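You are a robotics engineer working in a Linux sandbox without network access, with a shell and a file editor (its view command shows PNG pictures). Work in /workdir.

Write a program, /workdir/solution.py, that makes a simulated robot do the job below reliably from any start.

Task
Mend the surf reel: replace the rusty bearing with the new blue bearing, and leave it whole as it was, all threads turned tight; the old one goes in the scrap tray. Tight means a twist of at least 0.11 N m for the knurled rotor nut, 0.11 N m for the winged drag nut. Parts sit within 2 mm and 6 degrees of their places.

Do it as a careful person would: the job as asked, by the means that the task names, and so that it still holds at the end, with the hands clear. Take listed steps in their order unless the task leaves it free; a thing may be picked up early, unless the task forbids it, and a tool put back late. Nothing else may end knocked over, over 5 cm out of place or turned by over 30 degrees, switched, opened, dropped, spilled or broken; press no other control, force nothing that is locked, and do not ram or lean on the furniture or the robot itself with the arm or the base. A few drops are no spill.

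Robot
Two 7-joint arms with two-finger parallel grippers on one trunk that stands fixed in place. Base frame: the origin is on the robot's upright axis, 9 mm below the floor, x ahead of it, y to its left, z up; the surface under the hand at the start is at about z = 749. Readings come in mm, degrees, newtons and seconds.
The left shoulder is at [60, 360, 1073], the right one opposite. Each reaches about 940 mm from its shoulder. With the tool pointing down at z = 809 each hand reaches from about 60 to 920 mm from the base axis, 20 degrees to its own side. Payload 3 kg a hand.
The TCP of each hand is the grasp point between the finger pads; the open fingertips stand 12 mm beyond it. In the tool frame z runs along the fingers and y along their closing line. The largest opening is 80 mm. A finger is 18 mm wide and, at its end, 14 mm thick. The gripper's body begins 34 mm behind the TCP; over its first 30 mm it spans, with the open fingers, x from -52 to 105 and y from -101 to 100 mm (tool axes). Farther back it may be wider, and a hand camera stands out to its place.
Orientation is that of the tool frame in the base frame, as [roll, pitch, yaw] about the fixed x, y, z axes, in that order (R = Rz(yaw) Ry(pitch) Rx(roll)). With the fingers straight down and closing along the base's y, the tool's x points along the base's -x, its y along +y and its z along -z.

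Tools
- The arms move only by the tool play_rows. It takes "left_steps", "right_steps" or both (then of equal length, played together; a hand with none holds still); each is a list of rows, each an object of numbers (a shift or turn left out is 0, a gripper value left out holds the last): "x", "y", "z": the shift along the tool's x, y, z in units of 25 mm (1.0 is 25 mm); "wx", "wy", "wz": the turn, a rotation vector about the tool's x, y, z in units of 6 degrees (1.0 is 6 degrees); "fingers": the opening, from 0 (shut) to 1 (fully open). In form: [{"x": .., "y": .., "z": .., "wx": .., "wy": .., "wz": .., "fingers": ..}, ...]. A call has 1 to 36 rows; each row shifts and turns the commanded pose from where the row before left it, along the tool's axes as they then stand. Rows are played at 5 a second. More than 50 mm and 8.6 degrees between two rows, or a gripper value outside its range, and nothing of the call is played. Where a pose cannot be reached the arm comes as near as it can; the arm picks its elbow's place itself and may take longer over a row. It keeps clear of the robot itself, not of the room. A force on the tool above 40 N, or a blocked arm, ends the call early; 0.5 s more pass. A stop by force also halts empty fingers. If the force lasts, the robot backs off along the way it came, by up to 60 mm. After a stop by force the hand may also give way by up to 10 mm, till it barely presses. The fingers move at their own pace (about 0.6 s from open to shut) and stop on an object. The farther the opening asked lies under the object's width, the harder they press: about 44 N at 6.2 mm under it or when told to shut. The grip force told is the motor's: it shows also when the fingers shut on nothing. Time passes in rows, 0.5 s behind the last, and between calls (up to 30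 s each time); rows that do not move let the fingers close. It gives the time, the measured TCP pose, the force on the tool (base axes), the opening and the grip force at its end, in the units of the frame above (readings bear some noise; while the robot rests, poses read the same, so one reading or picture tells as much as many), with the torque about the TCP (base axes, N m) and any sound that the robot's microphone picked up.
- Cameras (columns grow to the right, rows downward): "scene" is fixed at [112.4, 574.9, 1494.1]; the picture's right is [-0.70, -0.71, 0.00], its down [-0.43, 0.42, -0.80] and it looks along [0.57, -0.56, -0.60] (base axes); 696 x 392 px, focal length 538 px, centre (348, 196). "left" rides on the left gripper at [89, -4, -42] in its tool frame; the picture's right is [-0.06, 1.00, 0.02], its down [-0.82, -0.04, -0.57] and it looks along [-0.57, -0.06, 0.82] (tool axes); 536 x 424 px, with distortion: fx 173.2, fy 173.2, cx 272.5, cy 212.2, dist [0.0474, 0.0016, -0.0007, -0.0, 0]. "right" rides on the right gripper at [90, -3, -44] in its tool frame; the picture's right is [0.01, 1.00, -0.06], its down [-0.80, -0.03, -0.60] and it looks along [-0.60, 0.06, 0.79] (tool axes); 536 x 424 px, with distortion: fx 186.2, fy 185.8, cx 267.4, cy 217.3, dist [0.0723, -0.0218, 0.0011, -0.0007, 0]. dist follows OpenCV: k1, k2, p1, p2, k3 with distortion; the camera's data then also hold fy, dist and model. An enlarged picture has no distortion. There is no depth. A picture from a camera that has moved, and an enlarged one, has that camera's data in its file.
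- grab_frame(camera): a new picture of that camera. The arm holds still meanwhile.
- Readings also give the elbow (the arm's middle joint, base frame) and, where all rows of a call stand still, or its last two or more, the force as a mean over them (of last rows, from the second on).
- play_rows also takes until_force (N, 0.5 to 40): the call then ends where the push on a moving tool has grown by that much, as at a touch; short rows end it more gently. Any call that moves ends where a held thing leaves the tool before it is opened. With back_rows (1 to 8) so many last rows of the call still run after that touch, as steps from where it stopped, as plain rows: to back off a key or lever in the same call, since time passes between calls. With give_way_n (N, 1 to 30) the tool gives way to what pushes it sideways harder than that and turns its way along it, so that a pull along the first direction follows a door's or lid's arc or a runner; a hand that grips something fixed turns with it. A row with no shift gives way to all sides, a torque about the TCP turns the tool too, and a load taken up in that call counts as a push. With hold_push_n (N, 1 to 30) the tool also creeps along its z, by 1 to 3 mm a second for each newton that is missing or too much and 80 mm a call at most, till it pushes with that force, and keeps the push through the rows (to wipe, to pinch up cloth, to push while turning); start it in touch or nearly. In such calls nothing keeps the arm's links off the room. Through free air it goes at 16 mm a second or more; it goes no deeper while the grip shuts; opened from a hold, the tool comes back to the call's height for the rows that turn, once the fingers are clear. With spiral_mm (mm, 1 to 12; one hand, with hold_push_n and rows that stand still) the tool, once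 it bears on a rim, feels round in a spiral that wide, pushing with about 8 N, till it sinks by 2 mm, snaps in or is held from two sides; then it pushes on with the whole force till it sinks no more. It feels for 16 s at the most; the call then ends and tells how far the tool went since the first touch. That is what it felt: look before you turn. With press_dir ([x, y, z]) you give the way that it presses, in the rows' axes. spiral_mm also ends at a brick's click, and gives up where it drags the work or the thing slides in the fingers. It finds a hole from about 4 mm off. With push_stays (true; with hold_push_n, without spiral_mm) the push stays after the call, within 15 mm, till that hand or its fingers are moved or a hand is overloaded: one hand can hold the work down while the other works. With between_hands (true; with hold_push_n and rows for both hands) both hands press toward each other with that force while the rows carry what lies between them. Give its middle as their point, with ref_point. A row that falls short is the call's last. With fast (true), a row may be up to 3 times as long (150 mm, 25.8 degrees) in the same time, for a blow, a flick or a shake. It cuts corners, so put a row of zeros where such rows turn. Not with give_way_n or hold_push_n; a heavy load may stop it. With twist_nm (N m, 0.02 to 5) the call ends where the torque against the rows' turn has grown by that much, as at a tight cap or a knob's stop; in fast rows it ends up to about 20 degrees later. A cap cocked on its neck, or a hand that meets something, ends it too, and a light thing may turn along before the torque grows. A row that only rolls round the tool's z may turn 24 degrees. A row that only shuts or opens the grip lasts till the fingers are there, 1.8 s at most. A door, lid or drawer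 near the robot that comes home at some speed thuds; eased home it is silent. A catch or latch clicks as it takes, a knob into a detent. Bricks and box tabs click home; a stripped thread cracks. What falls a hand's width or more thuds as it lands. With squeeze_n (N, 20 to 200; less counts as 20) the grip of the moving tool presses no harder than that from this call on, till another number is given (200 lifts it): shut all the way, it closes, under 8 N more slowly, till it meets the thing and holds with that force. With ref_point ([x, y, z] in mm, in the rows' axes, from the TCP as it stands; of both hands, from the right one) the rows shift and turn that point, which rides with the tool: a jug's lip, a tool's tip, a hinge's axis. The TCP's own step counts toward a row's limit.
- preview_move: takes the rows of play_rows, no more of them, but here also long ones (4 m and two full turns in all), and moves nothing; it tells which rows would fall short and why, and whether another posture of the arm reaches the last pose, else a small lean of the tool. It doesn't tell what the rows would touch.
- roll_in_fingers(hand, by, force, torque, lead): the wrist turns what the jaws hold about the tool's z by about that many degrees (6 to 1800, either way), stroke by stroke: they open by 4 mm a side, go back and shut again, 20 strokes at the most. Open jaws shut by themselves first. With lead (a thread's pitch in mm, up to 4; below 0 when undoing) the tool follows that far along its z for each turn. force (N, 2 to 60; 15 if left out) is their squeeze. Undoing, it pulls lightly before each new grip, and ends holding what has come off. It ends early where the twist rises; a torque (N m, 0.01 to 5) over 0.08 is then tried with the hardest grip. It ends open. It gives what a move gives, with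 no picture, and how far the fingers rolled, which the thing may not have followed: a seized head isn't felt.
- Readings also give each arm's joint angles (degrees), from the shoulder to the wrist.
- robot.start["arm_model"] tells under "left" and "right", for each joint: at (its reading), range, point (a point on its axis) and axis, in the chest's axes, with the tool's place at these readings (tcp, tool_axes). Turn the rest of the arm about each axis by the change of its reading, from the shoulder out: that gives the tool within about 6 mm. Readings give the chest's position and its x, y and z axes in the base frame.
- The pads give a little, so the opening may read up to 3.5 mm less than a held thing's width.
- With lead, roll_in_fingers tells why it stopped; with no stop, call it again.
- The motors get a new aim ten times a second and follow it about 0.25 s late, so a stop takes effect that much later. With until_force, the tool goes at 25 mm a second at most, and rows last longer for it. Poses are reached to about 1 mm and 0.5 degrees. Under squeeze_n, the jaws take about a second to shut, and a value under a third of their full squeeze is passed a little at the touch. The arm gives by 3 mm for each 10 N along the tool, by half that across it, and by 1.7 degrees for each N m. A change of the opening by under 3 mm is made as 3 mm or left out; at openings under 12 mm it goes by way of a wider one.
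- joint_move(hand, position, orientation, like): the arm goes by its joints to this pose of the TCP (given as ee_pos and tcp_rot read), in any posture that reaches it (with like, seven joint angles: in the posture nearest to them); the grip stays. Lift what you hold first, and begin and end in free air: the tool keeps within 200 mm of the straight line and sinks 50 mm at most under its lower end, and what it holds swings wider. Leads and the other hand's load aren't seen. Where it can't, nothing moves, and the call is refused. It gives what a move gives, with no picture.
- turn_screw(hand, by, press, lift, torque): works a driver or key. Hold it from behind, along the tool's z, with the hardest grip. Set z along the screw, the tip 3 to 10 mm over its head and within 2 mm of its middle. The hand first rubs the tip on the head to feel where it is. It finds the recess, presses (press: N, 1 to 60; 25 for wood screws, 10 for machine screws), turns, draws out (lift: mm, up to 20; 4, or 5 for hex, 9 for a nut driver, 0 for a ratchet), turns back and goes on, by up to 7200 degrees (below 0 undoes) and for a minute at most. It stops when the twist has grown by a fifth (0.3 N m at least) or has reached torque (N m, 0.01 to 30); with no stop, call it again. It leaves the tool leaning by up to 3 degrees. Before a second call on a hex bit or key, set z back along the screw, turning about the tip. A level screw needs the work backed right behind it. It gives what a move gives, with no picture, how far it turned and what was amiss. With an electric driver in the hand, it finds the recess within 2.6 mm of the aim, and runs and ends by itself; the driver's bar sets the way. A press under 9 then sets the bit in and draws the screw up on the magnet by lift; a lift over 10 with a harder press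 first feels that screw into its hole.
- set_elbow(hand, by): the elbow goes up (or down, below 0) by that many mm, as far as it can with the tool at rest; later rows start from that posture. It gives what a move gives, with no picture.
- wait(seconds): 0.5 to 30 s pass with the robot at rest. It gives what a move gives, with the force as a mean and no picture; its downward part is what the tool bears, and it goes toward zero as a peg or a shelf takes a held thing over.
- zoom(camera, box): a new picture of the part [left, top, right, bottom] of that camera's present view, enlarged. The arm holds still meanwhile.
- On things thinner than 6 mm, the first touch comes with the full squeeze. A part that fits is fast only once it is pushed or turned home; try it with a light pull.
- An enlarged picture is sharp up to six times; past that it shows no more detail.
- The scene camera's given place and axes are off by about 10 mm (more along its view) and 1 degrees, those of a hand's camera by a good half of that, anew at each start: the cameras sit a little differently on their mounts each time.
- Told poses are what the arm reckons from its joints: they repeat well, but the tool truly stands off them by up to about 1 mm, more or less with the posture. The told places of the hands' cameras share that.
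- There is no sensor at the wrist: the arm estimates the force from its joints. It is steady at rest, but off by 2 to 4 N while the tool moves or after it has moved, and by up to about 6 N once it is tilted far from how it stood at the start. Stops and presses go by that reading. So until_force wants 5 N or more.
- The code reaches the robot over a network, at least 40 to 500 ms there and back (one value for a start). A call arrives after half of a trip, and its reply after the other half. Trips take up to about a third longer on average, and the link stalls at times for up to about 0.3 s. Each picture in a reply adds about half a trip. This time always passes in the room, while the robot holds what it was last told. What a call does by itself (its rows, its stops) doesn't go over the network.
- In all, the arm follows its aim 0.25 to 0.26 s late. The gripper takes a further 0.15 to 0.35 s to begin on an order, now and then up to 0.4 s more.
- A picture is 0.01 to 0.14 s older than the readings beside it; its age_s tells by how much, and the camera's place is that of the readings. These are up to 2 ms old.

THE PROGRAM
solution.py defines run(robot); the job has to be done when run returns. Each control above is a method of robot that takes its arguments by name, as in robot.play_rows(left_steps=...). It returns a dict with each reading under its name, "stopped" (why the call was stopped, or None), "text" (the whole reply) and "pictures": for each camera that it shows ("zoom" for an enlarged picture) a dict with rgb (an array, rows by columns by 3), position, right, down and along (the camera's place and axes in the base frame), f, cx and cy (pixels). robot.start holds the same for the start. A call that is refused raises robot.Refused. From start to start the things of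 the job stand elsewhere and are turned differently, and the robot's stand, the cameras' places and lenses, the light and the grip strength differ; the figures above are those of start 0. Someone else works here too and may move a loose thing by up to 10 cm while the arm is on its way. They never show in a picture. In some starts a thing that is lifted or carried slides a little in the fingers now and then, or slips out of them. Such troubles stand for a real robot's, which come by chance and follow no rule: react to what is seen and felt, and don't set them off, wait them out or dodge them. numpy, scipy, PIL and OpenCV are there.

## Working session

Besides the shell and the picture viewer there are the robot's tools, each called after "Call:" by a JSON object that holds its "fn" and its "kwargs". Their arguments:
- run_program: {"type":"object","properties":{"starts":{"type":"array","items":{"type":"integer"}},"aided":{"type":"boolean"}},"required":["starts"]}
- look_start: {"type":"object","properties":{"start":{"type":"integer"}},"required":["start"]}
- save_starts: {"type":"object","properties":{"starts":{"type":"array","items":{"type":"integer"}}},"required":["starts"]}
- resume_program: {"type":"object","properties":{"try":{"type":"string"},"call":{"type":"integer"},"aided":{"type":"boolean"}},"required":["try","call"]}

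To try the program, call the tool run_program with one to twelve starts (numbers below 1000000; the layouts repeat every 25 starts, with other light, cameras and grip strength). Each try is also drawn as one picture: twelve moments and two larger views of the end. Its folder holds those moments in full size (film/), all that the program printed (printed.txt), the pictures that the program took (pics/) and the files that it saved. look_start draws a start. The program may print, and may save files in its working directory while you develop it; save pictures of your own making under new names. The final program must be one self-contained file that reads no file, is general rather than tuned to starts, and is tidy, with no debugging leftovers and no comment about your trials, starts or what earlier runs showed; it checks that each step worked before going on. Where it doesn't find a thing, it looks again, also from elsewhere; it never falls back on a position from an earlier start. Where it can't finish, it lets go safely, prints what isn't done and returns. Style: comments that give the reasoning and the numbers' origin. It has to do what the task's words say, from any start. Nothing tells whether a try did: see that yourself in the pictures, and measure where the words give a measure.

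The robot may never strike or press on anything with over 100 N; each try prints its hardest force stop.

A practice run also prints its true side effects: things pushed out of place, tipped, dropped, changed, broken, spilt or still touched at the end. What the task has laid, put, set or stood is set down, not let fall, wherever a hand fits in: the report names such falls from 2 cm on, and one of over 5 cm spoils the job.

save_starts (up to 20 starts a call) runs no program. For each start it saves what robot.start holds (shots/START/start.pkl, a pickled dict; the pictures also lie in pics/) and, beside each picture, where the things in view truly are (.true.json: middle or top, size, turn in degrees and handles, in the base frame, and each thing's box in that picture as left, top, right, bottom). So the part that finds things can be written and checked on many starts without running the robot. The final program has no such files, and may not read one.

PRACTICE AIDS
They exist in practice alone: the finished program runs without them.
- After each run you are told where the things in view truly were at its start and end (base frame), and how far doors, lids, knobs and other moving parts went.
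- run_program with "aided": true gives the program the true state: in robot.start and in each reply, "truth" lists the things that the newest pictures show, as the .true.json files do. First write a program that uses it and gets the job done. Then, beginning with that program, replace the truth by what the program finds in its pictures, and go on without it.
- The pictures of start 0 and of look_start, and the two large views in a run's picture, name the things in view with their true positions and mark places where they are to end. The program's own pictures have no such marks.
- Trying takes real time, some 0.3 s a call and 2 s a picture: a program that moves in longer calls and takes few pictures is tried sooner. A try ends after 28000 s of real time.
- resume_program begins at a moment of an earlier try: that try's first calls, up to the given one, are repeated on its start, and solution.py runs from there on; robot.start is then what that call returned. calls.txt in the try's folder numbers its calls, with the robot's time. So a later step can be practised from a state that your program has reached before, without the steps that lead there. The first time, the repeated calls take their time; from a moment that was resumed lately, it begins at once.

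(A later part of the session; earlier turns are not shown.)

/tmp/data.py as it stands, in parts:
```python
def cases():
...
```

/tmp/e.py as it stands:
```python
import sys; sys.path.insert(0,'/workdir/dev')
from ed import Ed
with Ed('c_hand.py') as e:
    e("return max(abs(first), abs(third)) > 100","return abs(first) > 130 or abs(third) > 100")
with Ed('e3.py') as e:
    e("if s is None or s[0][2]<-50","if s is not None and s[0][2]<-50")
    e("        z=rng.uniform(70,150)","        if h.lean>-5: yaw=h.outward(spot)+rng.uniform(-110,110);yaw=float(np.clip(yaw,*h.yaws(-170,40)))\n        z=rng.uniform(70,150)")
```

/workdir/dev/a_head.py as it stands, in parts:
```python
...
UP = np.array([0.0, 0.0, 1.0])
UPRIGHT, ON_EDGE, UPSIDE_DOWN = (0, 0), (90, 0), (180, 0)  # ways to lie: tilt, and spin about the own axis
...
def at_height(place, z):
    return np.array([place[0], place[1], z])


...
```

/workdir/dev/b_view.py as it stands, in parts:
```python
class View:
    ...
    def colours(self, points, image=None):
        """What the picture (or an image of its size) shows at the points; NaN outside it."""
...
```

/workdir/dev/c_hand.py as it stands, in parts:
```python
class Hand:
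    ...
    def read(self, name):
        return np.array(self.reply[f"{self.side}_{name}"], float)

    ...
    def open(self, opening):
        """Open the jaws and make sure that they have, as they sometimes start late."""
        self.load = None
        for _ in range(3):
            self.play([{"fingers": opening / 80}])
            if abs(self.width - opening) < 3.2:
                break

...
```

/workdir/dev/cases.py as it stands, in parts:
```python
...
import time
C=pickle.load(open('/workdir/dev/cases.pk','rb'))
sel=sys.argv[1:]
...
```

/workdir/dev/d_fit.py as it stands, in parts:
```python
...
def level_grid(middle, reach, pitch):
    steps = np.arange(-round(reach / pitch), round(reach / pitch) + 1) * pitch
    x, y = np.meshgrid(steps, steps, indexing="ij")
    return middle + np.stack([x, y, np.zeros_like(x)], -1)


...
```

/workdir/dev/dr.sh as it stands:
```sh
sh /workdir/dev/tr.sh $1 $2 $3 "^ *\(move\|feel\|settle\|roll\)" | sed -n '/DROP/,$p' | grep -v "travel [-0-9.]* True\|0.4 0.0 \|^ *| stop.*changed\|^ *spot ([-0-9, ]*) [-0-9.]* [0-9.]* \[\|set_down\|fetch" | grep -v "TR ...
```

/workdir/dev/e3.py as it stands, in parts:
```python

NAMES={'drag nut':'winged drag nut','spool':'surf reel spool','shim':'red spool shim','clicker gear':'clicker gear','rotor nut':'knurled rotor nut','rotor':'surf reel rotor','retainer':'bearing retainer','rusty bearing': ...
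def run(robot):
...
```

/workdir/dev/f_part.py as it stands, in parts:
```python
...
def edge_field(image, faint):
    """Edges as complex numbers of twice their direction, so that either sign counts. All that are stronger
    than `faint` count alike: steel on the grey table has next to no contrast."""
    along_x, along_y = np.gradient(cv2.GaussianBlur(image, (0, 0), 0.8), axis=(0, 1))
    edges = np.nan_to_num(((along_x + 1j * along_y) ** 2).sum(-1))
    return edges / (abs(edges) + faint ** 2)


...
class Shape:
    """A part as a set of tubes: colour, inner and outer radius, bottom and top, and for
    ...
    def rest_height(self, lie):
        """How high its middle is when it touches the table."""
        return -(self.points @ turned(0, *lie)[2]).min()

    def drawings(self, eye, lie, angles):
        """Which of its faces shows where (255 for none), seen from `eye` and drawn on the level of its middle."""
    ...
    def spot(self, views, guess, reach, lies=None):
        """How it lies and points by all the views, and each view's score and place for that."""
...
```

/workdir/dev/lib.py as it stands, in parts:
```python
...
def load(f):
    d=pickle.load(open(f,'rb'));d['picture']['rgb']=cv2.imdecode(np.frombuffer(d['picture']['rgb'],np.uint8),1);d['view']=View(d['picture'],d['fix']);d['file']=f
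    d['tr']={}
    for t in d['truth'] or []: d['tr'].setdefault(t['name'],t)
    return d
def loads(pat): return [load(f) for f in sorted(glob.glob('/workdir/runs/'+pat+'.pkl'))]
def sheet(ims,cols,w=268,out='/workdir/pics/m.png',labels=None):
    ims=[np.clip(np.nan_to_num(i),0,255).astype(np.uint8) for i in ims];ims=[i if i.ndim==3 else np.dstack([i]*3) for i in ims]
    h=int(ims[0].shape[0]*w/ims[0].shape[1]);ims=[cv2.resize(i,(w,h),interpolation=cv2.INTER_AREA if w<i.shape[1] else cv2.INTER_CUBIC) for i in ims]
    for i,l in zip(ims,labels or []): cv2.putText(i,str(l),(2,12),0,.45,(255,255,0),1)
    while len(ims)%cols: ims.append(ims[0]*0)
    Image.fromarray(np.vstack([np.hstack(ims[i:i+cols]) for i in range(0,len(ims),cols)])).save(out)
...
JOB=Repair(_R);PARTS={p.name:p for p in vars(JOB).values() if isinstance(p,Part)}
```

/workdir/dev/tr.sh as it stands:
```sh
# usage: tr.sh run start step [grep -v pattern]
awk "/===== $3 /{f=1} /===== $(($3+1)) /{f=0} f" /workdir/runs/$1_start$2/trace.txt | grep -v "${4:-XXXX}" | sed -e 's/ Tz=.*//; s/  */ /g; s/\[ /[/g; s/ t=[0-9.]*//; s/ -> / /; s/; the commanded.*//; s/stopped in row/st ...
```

```bash
cd /workdir && sh dev/dr.sh 064 80 11 | head -60 | cut -c1-120; echo; sh dev/dr.sh 064 84 6 | grep -v "sight [dsb]" | head -40 | cut -c1-110
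```

```text
DROP blue bearing ([-90, -266, 5], 180)
 spot (0, 0) 0.0 0.0 0.0 [-39.7 141.1] [-34.6 139.8]
 sight blue bearing 0.3 0.0 l
 spot (90, 0) 185.0 0.21 0.19 [13.3 23.3] [-28.7 24.8]
 spot (90, 0) 91.0 0.12 0.26 [-16.5 -15.4] [-34.1 -47.9]
 spot (90, 0) 269.0 0.26 0.27 [-64.9 235.2] [-56.8 234.1]
 spot (90, 0) 273.0 0.14 0.51 [-360.5 218.2] [-349.1 203.6]
 sight blue bearing 0.4 0.20 r
 spot (90, 0) 90.0 0.23 0.2 [-137.2 229.9] [-120.8 209.8]
 spot (90, 0) 292.0 0.12 0.14 [-225. -42.6] [-242. -62.3]
 spot (90, 0) 253.0 0.17 0.25 [-220.3 13.7] [-230.5 14.8]
 unwind 1013.7 None r at=[-72.9 -182. 353.2] y=0 l=0 w=80.1
 | right hand out of reach, approached as far as the arm can: row 16 (row 16: the arm would meet the other arm; short by
 | right hand out of reach, approached as far as the arm can: row 1 (row 1: the arm would meet the other arm; short by 2
 | right hand out of reach, approached as far as the arm can: row 1 (row 1: the arm would meet the other arm; short by 2
 travel 0 False r at=[-333.7 347.7 196.1] y=0 l=0 w=80.1
 | right hand out of reach, approached as far as the arm can: row 4 (row 4: the arm would meet the other arm; short by 0
 spot (90, 0) 180.0 0.17 0.46 [-356.7 387.8] [-361.3 352.9]
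 sight blue bearing 0.4 0.25 r
 spot (90, 0) 273.0 0.14 0.44 [-362. 282.6] [-350.3 266.3]
 sight blue bearing 0.4 0.21 r
 spot (90, 0) 270.0 0.19 0.41 [-56.8 531.8] [-59.7 531.3]
 sight blue bearing 0.4 0.28 l
 spot (90, 0) 268.0 0.26 0.26 [-83.9 367.1] [-91.9 367.5]
 spot (90, 0) 270.0 0.18 0.38 [-57. 531.8] [-59.7 531.4]
 sight blue bearing 0.3 0.27 l
 travel -90.0 24 32 True l at=[-59.7 530.8 27.3] y=-90 l=24 w=32.0
 grip 21 200 False l at=[-58.2 531.3 3.8] y=-90 l=24 w=0.0
 pick blue bearing -90.0 False l at=[-58.2 531.3 3.8] y=-90 l=24 w=32.0
 TRUTH None wooden grip [-59.8 518.3 12.3] [-57.8 508.3 12.3] -45.0 0
 spot (90, 0) 271.0 0.3 0.17 [-61. 521.3] [-56.2 522.3]
 sight blue bearing 0.3 0.23 l
 spot (90, 0) 271.0 0.27 0.31 [-68.4 443.5] [-60.4 442.1]
 spot (90, 0) 270.0 0.36 0.34 [125.7 451.9] [130.4 451.2]
 spot (90, 0) 270.0 0.34 0.36 [130.4 451.2] [125.7 451.4]
 spot (90, 0) 271.0 0.33 0.36 [10. 450.] [14.6 449.5]
 | left hand out of reach, approached as far as the arm can: row 6 (row 6: joint 4, 7 at its end (1 is at the shoulder);
 spot (90, 0) 273.0 0.39 0.2 [-370.9 512.2] [-351.1 497.1]
 spot (90, 0) 92.0 0.25 0.24 [-66.6 245.1] [-57. 232.9]
 | right hand out of reach, approached as far as the arm can: row 18 (row 18: the arm would meet the other arm; short by
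 | right hand out of reach, approached as far as the arm can: row 1 (row 1: the arm would meet the other arm; short by 1
 | right hand out of reach, approached as far as the arm can: row 1 (row 1: the arm would meet the other arm; short by 1
 unwind 1013.7 None r at=[-72.4 -181.2 353.6] y=0 l=0 w=80.1
 | right hand out of reach, approached as far as the arm can: row 9 (row 9: the arm would meet the other arm; short by 9
 travel 0 False r at=[-222.5 120. 258.5] y=0 l=0 w=80.1
 spot (90, 0) 1.0 0.4 0.11 [-339.6 346.3] [-345.6 353.3]
 sight blue bearing 0.4 0.16 r
 spot (90, 0) 90.0 0.2 0.24 [-132.7 228.4] [-121.6 207.9]
 unwind 1013.7 None r at=[-73.5 -182.5 353. ] y=0 l=0 w=80.1
 | right hand out of reach, approached as far as the arm can: row 1 (row 1: the arm would meet the other arm; short by 0
 spot (90, 0) 270.0 0.14 0.19 [-360.7 220.1] [-358.6 206.5]
 sight blue bearing 0.4 0.16 r
 spot (90, 0) 91.0 0.17 0.23 [-125.8 229.1] [-121.2 208.6]
 spot (90, 0) 183.0 0.06 0.24 [-40.2 43.5] [-13.9 19.9]
 unwind 1013.7 None l at=[62.4 239.7 403.1] y=0 l=0 w=32.0
 spot (90, 0) 271.0 0.27 0.25 [-29.8 -48.9] [-34.3 -48.1]
 spot (90, 0) 185.0 0.18 0.21 [13.3 23.5] [-28.4 24.8]
 spot (90, 0) 89.0 0.03 0.08 [-350.3 49.2] [-363.2 92.9]
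 sight blue bearing 0.4 0.05 r
 spot (90, 0) 292.0 0.13 0.14 [-224.1 -42.7] [-242.3 -62.7]

DROP clicker gear ([-141, -15, 7], 90)
 spot (90, 0) 147.0 0.49 0.14 [-139.6 -17.1] [-140.5 -17.8]
 sight clicker gear 0.4 0.21 r
 spot (90, 0) 91.0 0.34 0.16 [-52.4 24.6] [-23.8 50.9]
 spot (0, 0) 0.0 0.18 0.21 [-35.2 -47.8] [-36.8 -47.1]
 sight clicker gear 0.4 0.19 r
 spot (90, 0) 180.0 0.27 0.25 [64.2 224.4] [48.7 218.1]
 sight clicker gear 0.4 0.25 l
 spot (90, 0) 89.0 0.1 0.16 [-344.8 -234.1] [-360.5 -229.8]
 spot (90, 0) 256.0 0.22 0.22 [135.7 -277.7] [135.1 -279. ]
 sight clicker gear 0.4 0.22 r
 spot (90, 0) 271.0 0.03 0.22 [33.2 2.5] [-2.1 22.3]
 spot (90, 0) 229.0 0.0 0.0 [-63.8 85.3] [-61.4 98.1]
 spot (0, 0) 0.0 0.14 0.07 [106.9 48.3] [108.4 49. ]
 sight clicker gear 0.4 0.09 r
 spot (0, 0) 0.0 0.11 0.13 [-66.2 163.2] [-77. 146.6]
 spot (90, 0) 151.0 0.47 0.17 [-139.5 -17. ] [-140.6 -17.9]
 sight clicker gear 0.4 0.24 r
 spot (0, 0) 0.0 0.07 0.13 [-339.9 -0.6] [-351.6 21.6]
 spot (90, 0) -1.0 0.11 0.17 [-349.5 -59.4] [-356.3 -97.7]
 spot (90, 0) 177.0 0.12 0.12 [-351. 157.6] [-333.5 167.5]
 spot (0, 0) 0.0 0.19 0.15 [-63.3 239.6] [-60.9 233.9]
 sight clicker gear 0.4 0.17 l
 spot (0, 0) 0.0 0.23 0.22 [-325.2 -383.4] [-336.9 -356.3]
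 spot (0, 0) 0.0 0.13 0.25 [-221.5 -404.8] [-225.4 -404.3]
 unwind 1011.7 None r at=[-299.2 -221. 417.7] y=0 l=0 w=22.1
 spot (90, 0) 271.0 0.06 0.2 [-356.4 -282.1] [-348.5 -278.3]
 spot (90, 0) 95.0 0.16 0.18 [-347.2 243.5] [-340.1 256. ]
 spot (0, 0) 0.0 0.28 0.3 [-92.8 -517.4] [-92.6 -517.7]
 sight clicker gear 0.4 0.29 r
 spot (0, 0) 0.0 0.2 0.23 [13.6 454.1] [10.7 448.4]
 sight clicker gear 0.4 0.21 l
 spot (0, 0) 0.0 0.26 0.26 [121.2 497.8] [128.9 503.8]
 sight clicker gear 0.4 0.25 l
 spot (0, 0) 0.0 0.28 0.28 [21.1 514.1] [13.1 508.9]
 sight clicker gear 0.4 0.28 l
 spot (0, 0) 0.0 0.26 0.24 [133.2 450.2] [135.4 455.8]
 sight clicker gear 0.4 0.24 l
 spot (90, 0) 127.0 0.0 0.01 [66.7 -522.8] [31. -523.9]
 spot (0, 0) 0.0 0.01 0.01 [123. -531.9] [124.3 -529.6]
```

```bash
cd /workdir && cat > /tmp/t.py <<'EOF'
exec(open('/workdir/dev/lib.py').read())
ims=[]
def near(run,tag,xy,n=2):
    ax=pickle.load(open(f'/workdir/runs/{run}/state05.pk','rb'))['job']['axis']
    return [d for d in loads(f'{run}/v*{tag}*') if d['kind']=='zoom' and np.linalg.norm((d['target']-ax)[:2]-xy)<8 and d['tcp'][2]-ax[2]<230][:n]
for a in (('064_start80','07-',(-153,-110)),('064_start84','06-',(-140,-17)),('064_start78','08-',(-175,-110))):
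    for d in near(*a): ims.append(d['view'].rgb[60:360,118:418]);print(d['file'])
for d in [d for d in loads('064_start85/v*07-*') if d['kind']=='zoom'][-2:]: ims.append(d['view'].rgb[60:360,118:418]);print(d['file'])
sheet(ims,4,260)
EOF
python3 /tmp/t.py
```

```text
/workdir/runs/064_start80/v065_07-nut.pkl
/workdir/runs/064_start80/v066_07-nut.pkl
/workdir/runs/064_start84/v057_06-gear.pkl
/workdir/runs/064_start84/v058_06-gear.pkl
/workdir/runs/064_start78/v181_08-rotor.pkl
/workdir/runs/064_start78/v182_08-rotor.pkl
/workdir/runs/064_start85/v064_07-nut.pkl
/workdir/runs/064_start85/v065_07-nut.pkl
```

View /workdir/pics/m.png

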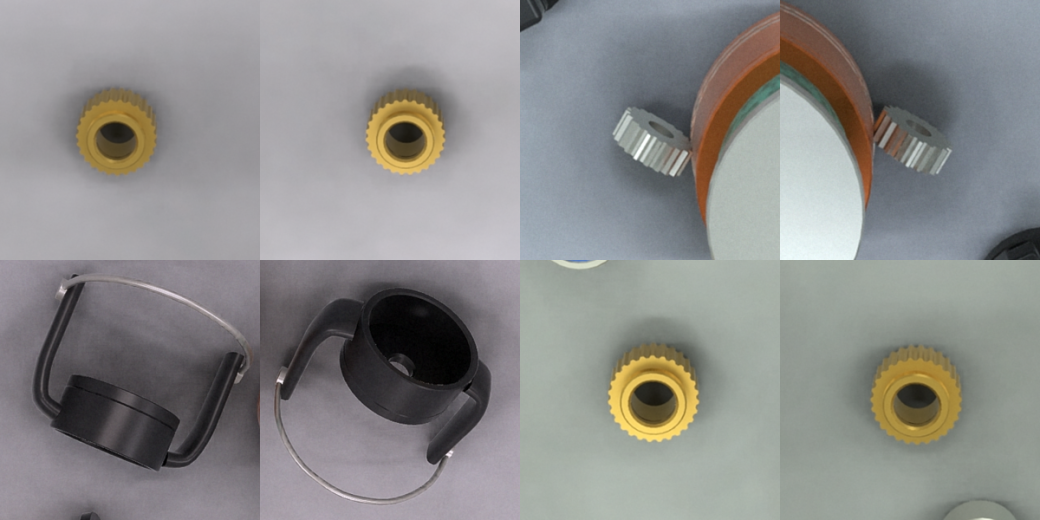

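```bash
cd /workdir && cat > /tmp/t.py <<'EOF'
exec(open('/workdir/dev/lib.py').read())
C=pickle.load(open('/workdir/dev/cases.pk','rb'))
if len(C)==187:
  for n,run,a,tag,tilt in (('rotor nut','064_start80',65,'07-nut',180),('rotor nut','064_start85',64,'07-nut',180),('clicker gear','064_start84',57,'06-gear',90),('rotor','064_start78',181,'08-rotor',117)):
    fs=[f'/workdir/runs/{run}/v{k:03d}_{tag}.pkl' for k in (a,a+1)];ax=pickle.load(open(f'/workdir/runs/{run}/state05.pk','rb'))['job']['axis']
    w=np.median(loads(f'{run}/v006*')[0]['view'].rgb,(0,1));g=at_height(load(fs[0])['target'],ax[2])
    C.append(dict(n=n,s=int(run[-2:]),fs=fs,white=w,guess=g,z=ax[2],t=dict(centre=list(g),tilt=tilt)))
  pickle.dump(C,open('/workdir/dev/cases.pk','wb'))
for name in ('rotor nut','retainer'):
  sh=PARTS[name].shape;print(name)
  for c in C:
    if c['n']!=name or 30<c['t']['tilt']<150: continue
    vs=[load(f)['view'] for f in c['fs']];o=[]
    for v in vs: v.white=c['white']
    for lie in (UPRIGHT,UPSIDE_DOWN):
        _,a,sc,pl=sh.spot(vs,c['guess'],12,[lie]);cl=[]
        for v,p in zip(vs,pl):
            mid=sh.rest_height(lie)*UP;dr=next(sh.drawings(v.eye-p-mid,lie,[0]))
            im=v.colours(level_grid(p,(len(dr)//2)*sh.pitch,sh.pitch)+mid);E=abs(edge_field(np.log(im+20),.03))
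            L=abs(edge_field((dr[...,None]==np.unique(dr)).astype(np.float32),.4))
            cl.append(E[(L<.08)&(dr<255)].mean())
        o.append((sc.mean(),np.mean(cl)))
    print(c['s'],c['t']['tilt'],'up %.2f %.2f  down %.2f %.2f'%(*o[0],*o[1]),' ratio %.2f -> %.2f'%(o[0][0]/o[1][0],o[0][0]*(1-o[0][1])/o[1][0]/(1-o[1][1])))
EOF
python3 /tmp/t.py
```

```text
rotor nut
25 0 up 0.77 0.20  down 0.49 0.43  ratio 1.56 -> 2.16
28 0 up 0.66 0.19  down 0.41 0.41  ratio 1.59 -> 2.18
29 0 up 0.72 0.22  down 0.46 0.41  ratio 1.55 -> 2.03
31 180 up 0.58 0.80  down 0.58 0.79  ratio 0.99 -> 0.94
34 162 up 0.46 0.82  down 0.51 0.82  ratio 0.89 -> 0.86
0 0 up 0.77 0.19  down 0.51 0.41  ratio 1.52 -> 2.09
3 0 up 0.77 0.20  down 0.50 0.40  ratio 1.54 -> 2.04
4 0 up 0.69 0.19  down 0.47 0.39  ratio 1.47 -> 1.94
5 0 up 0.78 0.18  down 0.52 0.41  ratio 1.51 -> 2.08
6 0 up 0.79 0.23  down 0.52 0.48  ratio 1.52 -> 2.24
7 0 up 0.75 0.24  down 0.49 0.44  ratio 1.53 -> 2.08
8 0 up 0.79 0.22  down 0.50 0.47  ratio 1.56 -> 2.30
9 0 up 0.81 0.23  down 0.55 0.46  ratio 1.47 -> 2.07
11 0 up 0.50 0.18  down 0.33 0.40  ratio 1.53 -> 2.07
1 0 up 0.80 0.20  down 0.51 0.42  ratio 1.56 -> 2.18
4 0 up 0.64 0.19  down 0.44 0.43  ratio 1.44 -> 2.02
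7 0 up 0.73 0.24  down 0.49 0.43  ratio 1.48 -> 1.98
10 0 up 0.80 0.22  down 0.51 0.43  ratio 1.56 -> 2.14
11 0 up 0.68 0.17  down 0.44 0.38  ratio 1.55 -> 2.07
80 180 up 0.68 0.67  down 0.65 0.65  ratio 1.06 -> 1.01
85 180 up 0.76 0.69  down 0.69 0.66  ratio 1.10 -> 1.02
retainer
25 0 up 0.62 0.06  down 0.41 0.15  ratio 1.50 -> 1.65
28 0 up 0.61 0.06  down 0.40 0.14  ratio 1.52 -> 1.67
29 0 up 0.58 0.09  down 0.38 0.19  ratio 1.50 -> 1.68
0 0 up 0.64 0.07  down 0.43 0.16  ratio 1.49 -> 1.65
3 0 up 0.54 0.07  down 0.36 0.17  ratio 1.49 -> 1.67
4 0 up 0.51 0.06  down 0.35 0.16  ratio 1.45 -> 1.63
5 0 up 0.61 0.07  down 0.41 0.16  ratio 1.50 -> 1.65
6 0 up 0.56 0.06  down 0.38 0.16  ratio 1.47 -> 1.66
7 0 up 0.54 0.10  down 0.38 0.21  ratio 1.43 -> 1.62
8 0 up 0.65 0.08  down 0.43 0.17  ratio 1.51 -> 1.68
9 0 up 0.52 0.06  down 0.37 0.18  ratio 1.42 -> 1.62
11 0 up 0.65 0.06  down 0.43 0.16  ratio 1.49 -> 1.65
1 0 up 0.64 0.07  down 0.42 0.16  ratio 1.51 -> 1.67
4 0 up 0.53 0.05  down 0.36 0.14  ratio 1.48 -> 1.63
7 0 up 0.55 0.10  down 0.38 0.20  ratio 1.45 -> 1.64
10 0 up 0.64 0.09  down 0.42 0.19  ratio 1.52 -> 1.70
11 0 up 0.64 0.05  down 0.43 0.15  ratio 1.48 -> 1.64
```

```bash
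cd /workdir && cat > /tmp/t2.py <<'EOF'
exec(open('/workdir/dev/lib.py').read())
def changes(old,new,cells):
    a,b=(np.log(cv2.GaussianBlur(v.colours(cells),(0,0),1.0)+20) for v in (old,new))
    a,b=(x-cv2.GaussianBlur(x,(0,0),4) for x in (a,b))
    k=np.ones((3,3))
    d=np.maximum(b-cv2.dilate(a,k),cv2.erode(a,k)-b).max(-1)
    return np.where(np.isfinite(a+b).all(-1),np.maximum(d,0),0)
ims=[]
for run in ('064_start84','064_start80','059_start4'):
    ax=pickle.load(open(f'/workdir/runs/{run}/state05.pk','rb'))['job']['axis']
    S=[d for d in loads(f'{run}/v*_0[19]-*') if d['kind']=='plain' and d['tcp'][2]-ax[2]>340 and abs(d['tcp'][1]-ax[1])<20]
    cells=level_grid(ax,400,2.5);print(len(S))
    d=changes(S[0]['view'],S[-1]['view'],cells)
    ims+=[S[-1]['view'].colours(cells)[:250],d[:250]*255/.15]
sheet(ims,2,480)
EOF
python3 /tmp/t2.py
```

```text
2
4
2
```

View /workdir/pics/m.png

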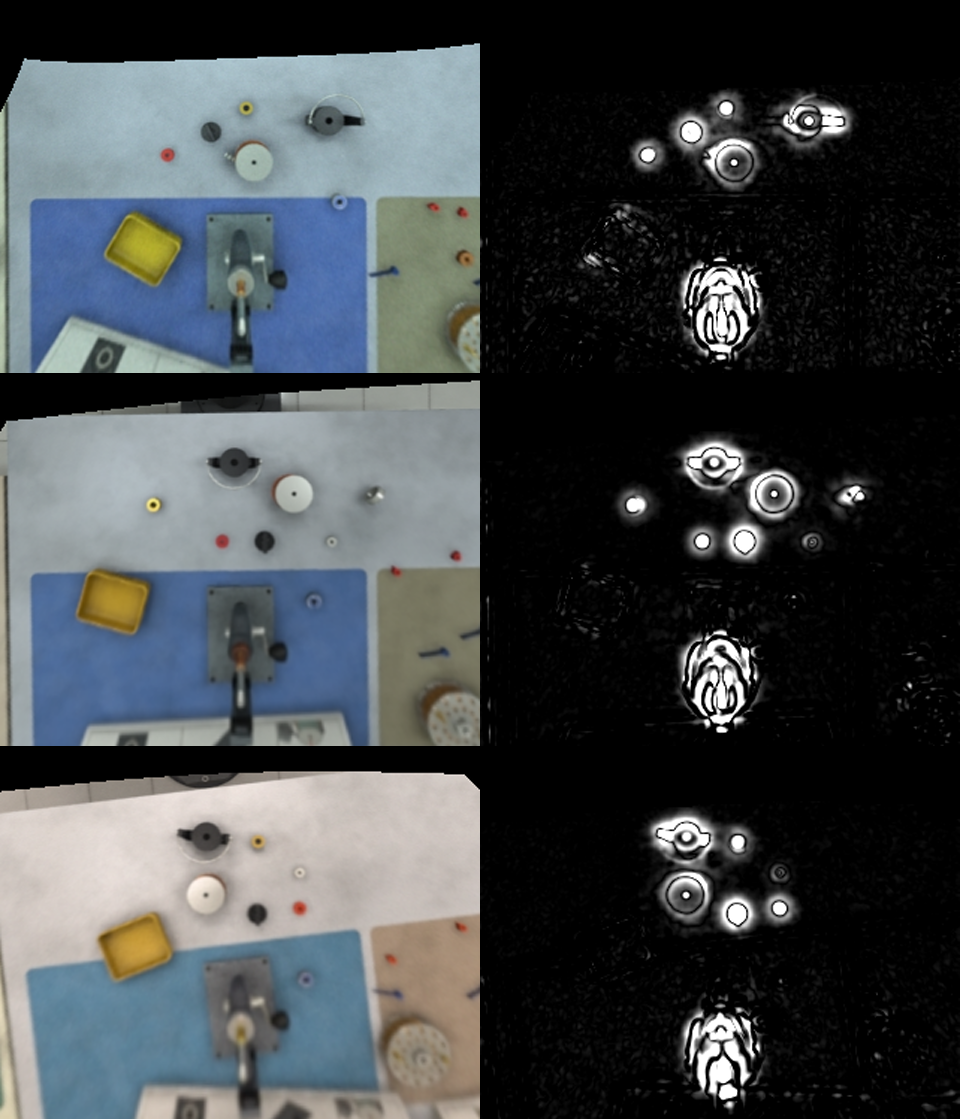

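```bash
cd /workdir && cat > /tmp/t.py <<'EOF'
exec(open('/workdir/dev/lib.py').read())
C=[c for c in pickle.load(open('/workdir/dev/cases.pk','rb')) if c['n']=='rotor nut' and c['s'] in (31,80,85,25,4,9)]
for c in C:
    c['vs']=[load(f)['view'] for f in c['fs']]
    for v in c['vs']: v.white=c['white']
print([c['t']['tilt'] for c in C])
for name,tubes in [(f'{r},{h}',((brass,5.5,r,0,h),(brass,5.5,10.2,h,13))) for r in (7.5,) for h in (4,)]+[(f'nested {r},{h}',((brass,5.5,r,0,13),(brass,r,10.2,h,13))) for r in (7,7.3,7.6,8) for h in (2,3,4)]:
    sh=Shape(*tubes,ribs=20)
    print(name,*['%.2f/%.2f'%tuple(sh.spot(c['vs'],c['guess'],8,[l])[2].mean() for l in (UPRIGHT,UPSIDE_DOWN)) for c in C])
EOF
python3 /tmp/t.py
cat > /tmp/t2.py <<'EOF'
exec(open('/workdir/dev/lib.py').read())
def changes(old,new,cells,s):
    a,b=(np.log(cv2.GaussianBlur(v.colours(cells),(0,0),s)+40) for v in (old,new))
    a,b=(x-cv2.GaussianBlur(x,(0,0),3) for x in (a,b))
    k=np.ones((3,3))
    d=np.maximum(b-cv2.dilate(a,k),cv2.erode(a,k)-b).clip(0).mean(-1)
    return cv2.GaussianBlur(np.where(np.isfinite(a+b).all(-1),d,0),(0,0),1.5)
for run in sorted(os.listdir('/workdir/runs')):
    if run[:3] not in('059','060'): continue
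    st=pickle.load(open(f'/workdir/runs/{run}/state10.pk','rb'));ax=st['job']['axis']
    S=[d for d in loads(f'{run}/v*_01-*')+loads(f'{run}/v*_10-*') if d['kind']=='plain' and d['tcp'][2]-ax[2]>340 and abs(d['tcp'][1]-ax[1])<25]
    cells=level_grid(ax,400,2.5);o=[]
    for s in (.7,1.):
        d=changes(S[0]['view'],S[-1]['view'],cells,s);v=[]
        for n,p in st['parts'].items():
            if p['place'] is None or n=='new': continue
            m=np.linalg.norm(cells-p['place'],axis=-1)<getattr(JOB,n).shape.radius+22
            if n in('gear','retainer'): v.append(d[m].max())
            d[m]=0
        r=cells-ax;d[(abs(r[...,1])<75)&(r[...,0]>0)&(r[...,0]<200)]=0;d[r[...,0]>150]=0;d[r[...,0]<-330]=0
        o.append('gear %.3f ret %.3f rest %.3f at %s med %.4f |'%(*v,d.max(),r.reshape(-1,3)[d.argmax(),:2],np.median(d[d>0])))
    print(run,*o)
EOF
python3 /tmp/t2.py
```

```text
[0, 180, 0, 0, 0, 180, 180]
7.5,4 0.77/0.49 0.58/0.58 0.69/0.47 0.81/0.55 0.64/0.44 0.68/0.65 0.76/0.69
nested 7,2 0.60/0.55 0.54/0.58 0.53/0.50 0.63/0.58 0.50/0.47 0.64/0.65 0.72/0.73
nested 7,3 0.60/0.54 0.56/0.59 0.54/0.50 0.63/0.59 0.50/0.47 0.65/0.67 0.73/0.74
nested 7,4 0.60/0.50 0.56/0.59 0.54/0.47 0.64/0.56 0.51/0.45 0.65/0.66 0.73/0.71
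nested 7.3,2 0.58/0.53 0.53/0.56 0.52/0.49 0.61/0.56 0.48/0.45 0.62/0.64 0.71/0.72
nested 7.3,3 0.59/0.52 0.55/0.58 0.53/0.49 0.62/0.57 0.49/0.46 0.63/0.66 0.71/0.72
nested 7.3,4 0.59/0.48 0.55/0.58 0.53/0.46 0.62/0.54 0.50/0.43 0.63/0.66 0.70/0.72
nested 7.6,2 0.57/0.53 0.52/0.55 0.51/0.48 0.60/0.56 0.48/0.45 0.61/0.63 0.69/0.71
nested 7.6,3 0.58/0.51 0.53/0.58 0.52/0.48 0.61/0.56 0.48/0.45 0.61/0.65 0.69/0.72
nested 7.6,4 0.58/0.48 0.53/0.59 0.52/0.45 0.61/0.53 0.49/0.42 0.61/0.65 0.68/0.71
nested 8,2 0.57/0.52 0.52/0.57 0.51/0.49 0.60/0.56 0.47/0.45 0.59/0.63 0.67/0.71
nested 8,3 0.57/0.51 0.52/0.59 0.51/0.48 0.60/0.56 0.48/0.45 0.59/0.66 0.68/0.72
nested 8,4 0.58/0.49 0.53/0.60 0.52/0.45 0.61/0.53 0.48/0.43 0.59/0.67 0.67/0.73
059_start1 gear 0.158 ret 0.303 rest nan at [-312.5  385. ] med 0.0004 | gear 0.148 ret 0.230 rest nan at [-310.  385.] med 0.0003 |
059_start10 gear 0.072 ret 0.228 rest nan at [-275.  -40.] med 0.0011 | gear 0.063 ret 0.176 rest nan at [-275.   75.] med 0.0010 |
059_start11 gear 0.088 ret nan rest nan at [-310.  -297.5] med 0.0003 | gear 0.071 ret nan rest nan at [-305.  -297.5] med 0.0002 |
059_start2 gear 0.049 ret 0.248 rest nan at [-330. -345.] med 0.0010 | gear 0.038 ret 0.194 rest nan at [-330.  -297.5] med 0.0008 |
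059_start4 gear 0.040 ret 0.213 rest nan at [-330.   -57.5] med 0.0004 | gear 0.031 ret 0.167 rest nan at [-330.    0.] med 0.0004 |
059_start7 gear 0.052 ret 0.278 rest 0.191 at [-210. -210.] med 0.0013 | gear 0.044 ret 0.217 rest nan at [-330. -400.] med 0.0011 |
060_start50 gear 0.049 ret 0.267 rest nan at [-330. -400.] med 0.0008 | gear 0.029 ret 0.205 rest nan at [-330. -355.] med 0.0007 |
060_start53 gear 0.058 ret 0.266 rest nan at [-295.  250.] med 0.0009 | gear 0.054 ret 0.200 rest nan at [-290.   142.5] med 0.0007 |
060_start55 gear 0.115 ret 0.374 rest nan at [-267.5  292.5] med 0.0010 | gear 0.068 ret 0.285 rest nan at [-265.  285.] med 0.0008 |
060_start56 gear 0.103 ret 0.273 rest nan at [-287.5  385. ] med 0.0004 | gear 0.076 ret 0.210 rest nan at [-285.  -20.] med 0.0003 |
060_start58 gear 0.119 ret nan rest nan at [-300. -295.] med 0.0003 | gear 0.078 ret nan rest nan at [-295.  -257.5] med 0.0003 |
060_start59 gear 0.075 ret nan rest nan at [-285.   -72.5] med 0.0004 | gear 0.041 ret nan rest nan at [-285.    22.5] med 0.0003 |
```

```bash
cd /workdir && ls dev && wc -l dev/*.py && cat dev/mk.sh && cat dev/a_head.py
```

```text
a_head.py
b_view.py
base.py
base2.py
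c_hand.py
cases.pk
cases.py
coll.py
coll2.py
crops.py
d_fit.py
dr.sh
e1.py
e2.py
e3.py
e4.py
e_reel.py
ed.py
f_part.py
g_bench.py
h_job.py
lib.py
m.sh
mk.sh
mont.py
old
ortho.py
tr.sh
y_run.py
z_log.py
z_trace.py
   90 dev/a_head.py
   45 dev/b_view.py
   98 dev/base.py
   91 dev/base2.py
  231 dev/c_hand.py
   14 dev/cases.py
   46 dev/coll.py
   13 dev/coll2.py
   15 dev/crops.py
   45 dev/d_fit.py
   19 dev/e1.py
   24 dev/e2.py
   33 dev/e3.py
   11 dev/e4.py
   96 dev/e_reel.py
    9 dev/ed.py
  138 dev/f_part.py
  370 dev/g_bench.py
  418 dev/h_job.py
   30 dev/lib.py
   10 dev/mont.py
   24 dev/ortho.py
    5 dev/y_run.py
   14 dev/z_log.py
   51 dev/z_trace.py
 1940 total
cd /workdir; cat dev/[a-h]_*.py dev/y_run.py dev/z_log.py dev/z_trace.py dev/e1.py $(for e in "$@"; do echo dev/$e.py; done) > solution.py; python3 -m py_compile solution.py && python3 -m pyflakes solution.py 2>/dev/null
import math
from contextlib import suppress
from dataclasses import dataclass, replace
from itertools import product

import cv2
import numpy as np
from scipy.optimize import least_squares
from scipy.spatial.transform import Rotation

UP = np.array([0.0, 0.0, 1.0])
UPRIGHT, ON_EDGE, UPSIDE_DOWN = (0, 0), (90, 0), (180, 0)  # ways to lie: tilt, and spin about the own axis

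# Points of the hand, in tool axes.
TCP = np.zeros(3)
TIPS = np.array([0.0, 0.0, 12.0])
CORNER = np.array([-9.0, 0.0, 12.0])  # the fingertips' lowest edge when the camera's side is raised
CAMERA = np.array([89.0, 0.0, -42.0])

# Heights on the reel, in mm above the table.
NECK_TOP = 91.0
PINION_TOP = 121.0
FLANGE_RIM = 156.0
SHAFT_TOP = 166.0
CRUISE = 190.0  # clears the whole reel
ROTOR_ARM = 36.0  # from the axis to the middle of either arm
THREAD = 6.0  # both threads are six turns of 1 mm
TRIES = 4

# Matches of a picture with a shape: a part in plain view gives 0.45 to 0.9, a small one
# on its edge or a half hidden one from 0.3, and other things up to about that much.
GOOD, FAIR = 0.42, 0.26


class Stuck(Exception):
    """A step failed and trying it again didn't help."""


class Slipped(Exception):
    """The part that was being carried has left the fingers."""


@dataclass(frozen=True)
class Grip:
    foot: tuple  # where the part's foot then is, in tool axes
    width: float  # what the jaws read on it; 0 if that can't be foreseen
    opening: float  # enough to pass over it, not enough to meet its neighbours
    lean: float = 0.0
    rights: bool = False  # whether leaning back stands the fallen part up


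@dataclass(eq=False)
class Part:
    name: str
    seat: float  # height of its foot on the reel
    grip: Grip  # for taking it off and putting it on
    waist: tuple  # where else it can be gripped, however it lies: height, width, distance from its axis
    shape: "Shape"
    place: np.ndarray = None  # its foot, as last known, while it is on the table
    angle: float = 0.0  # which way it points there
    lie: tuple = UPRIGHT

    def placed(self, points):
        """Points given from its middle, where they are on the table."""
        return self.place + self.shape.rest_height(self.lie) * UP + points @ turned(self.angle, *self.lie).T


def wrapped(degrees, period=360):
    return (degrees + period / 2) % period - period / 2


def heading(degrees):
    return np.array([math.cos(math.radians(degrees)), math.sin(math.radians(degrees)), 0.0])


def at_height(place, z):
    return np.array([place[0], place[1], z])


def turned(angle, tilt, spin=0.0):
    """Axes of a thing that is spun about its own axis and tilted toward the direction `angle`."""
    return Rotation.from_euler("ZYZ", [angle, tilt, spin], degrees=True).as_matrix()


def attitude(yaw, lean=0.0):
    """Tool axes for fingers pointing down. At yaw 0 the camera is on the robot's side;
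    a positive lean lowers the camera's side, a negative one raises it."""
    return turned(yaw, -lean) @ np.diag([-1.0, 1.0, -1.0])
```

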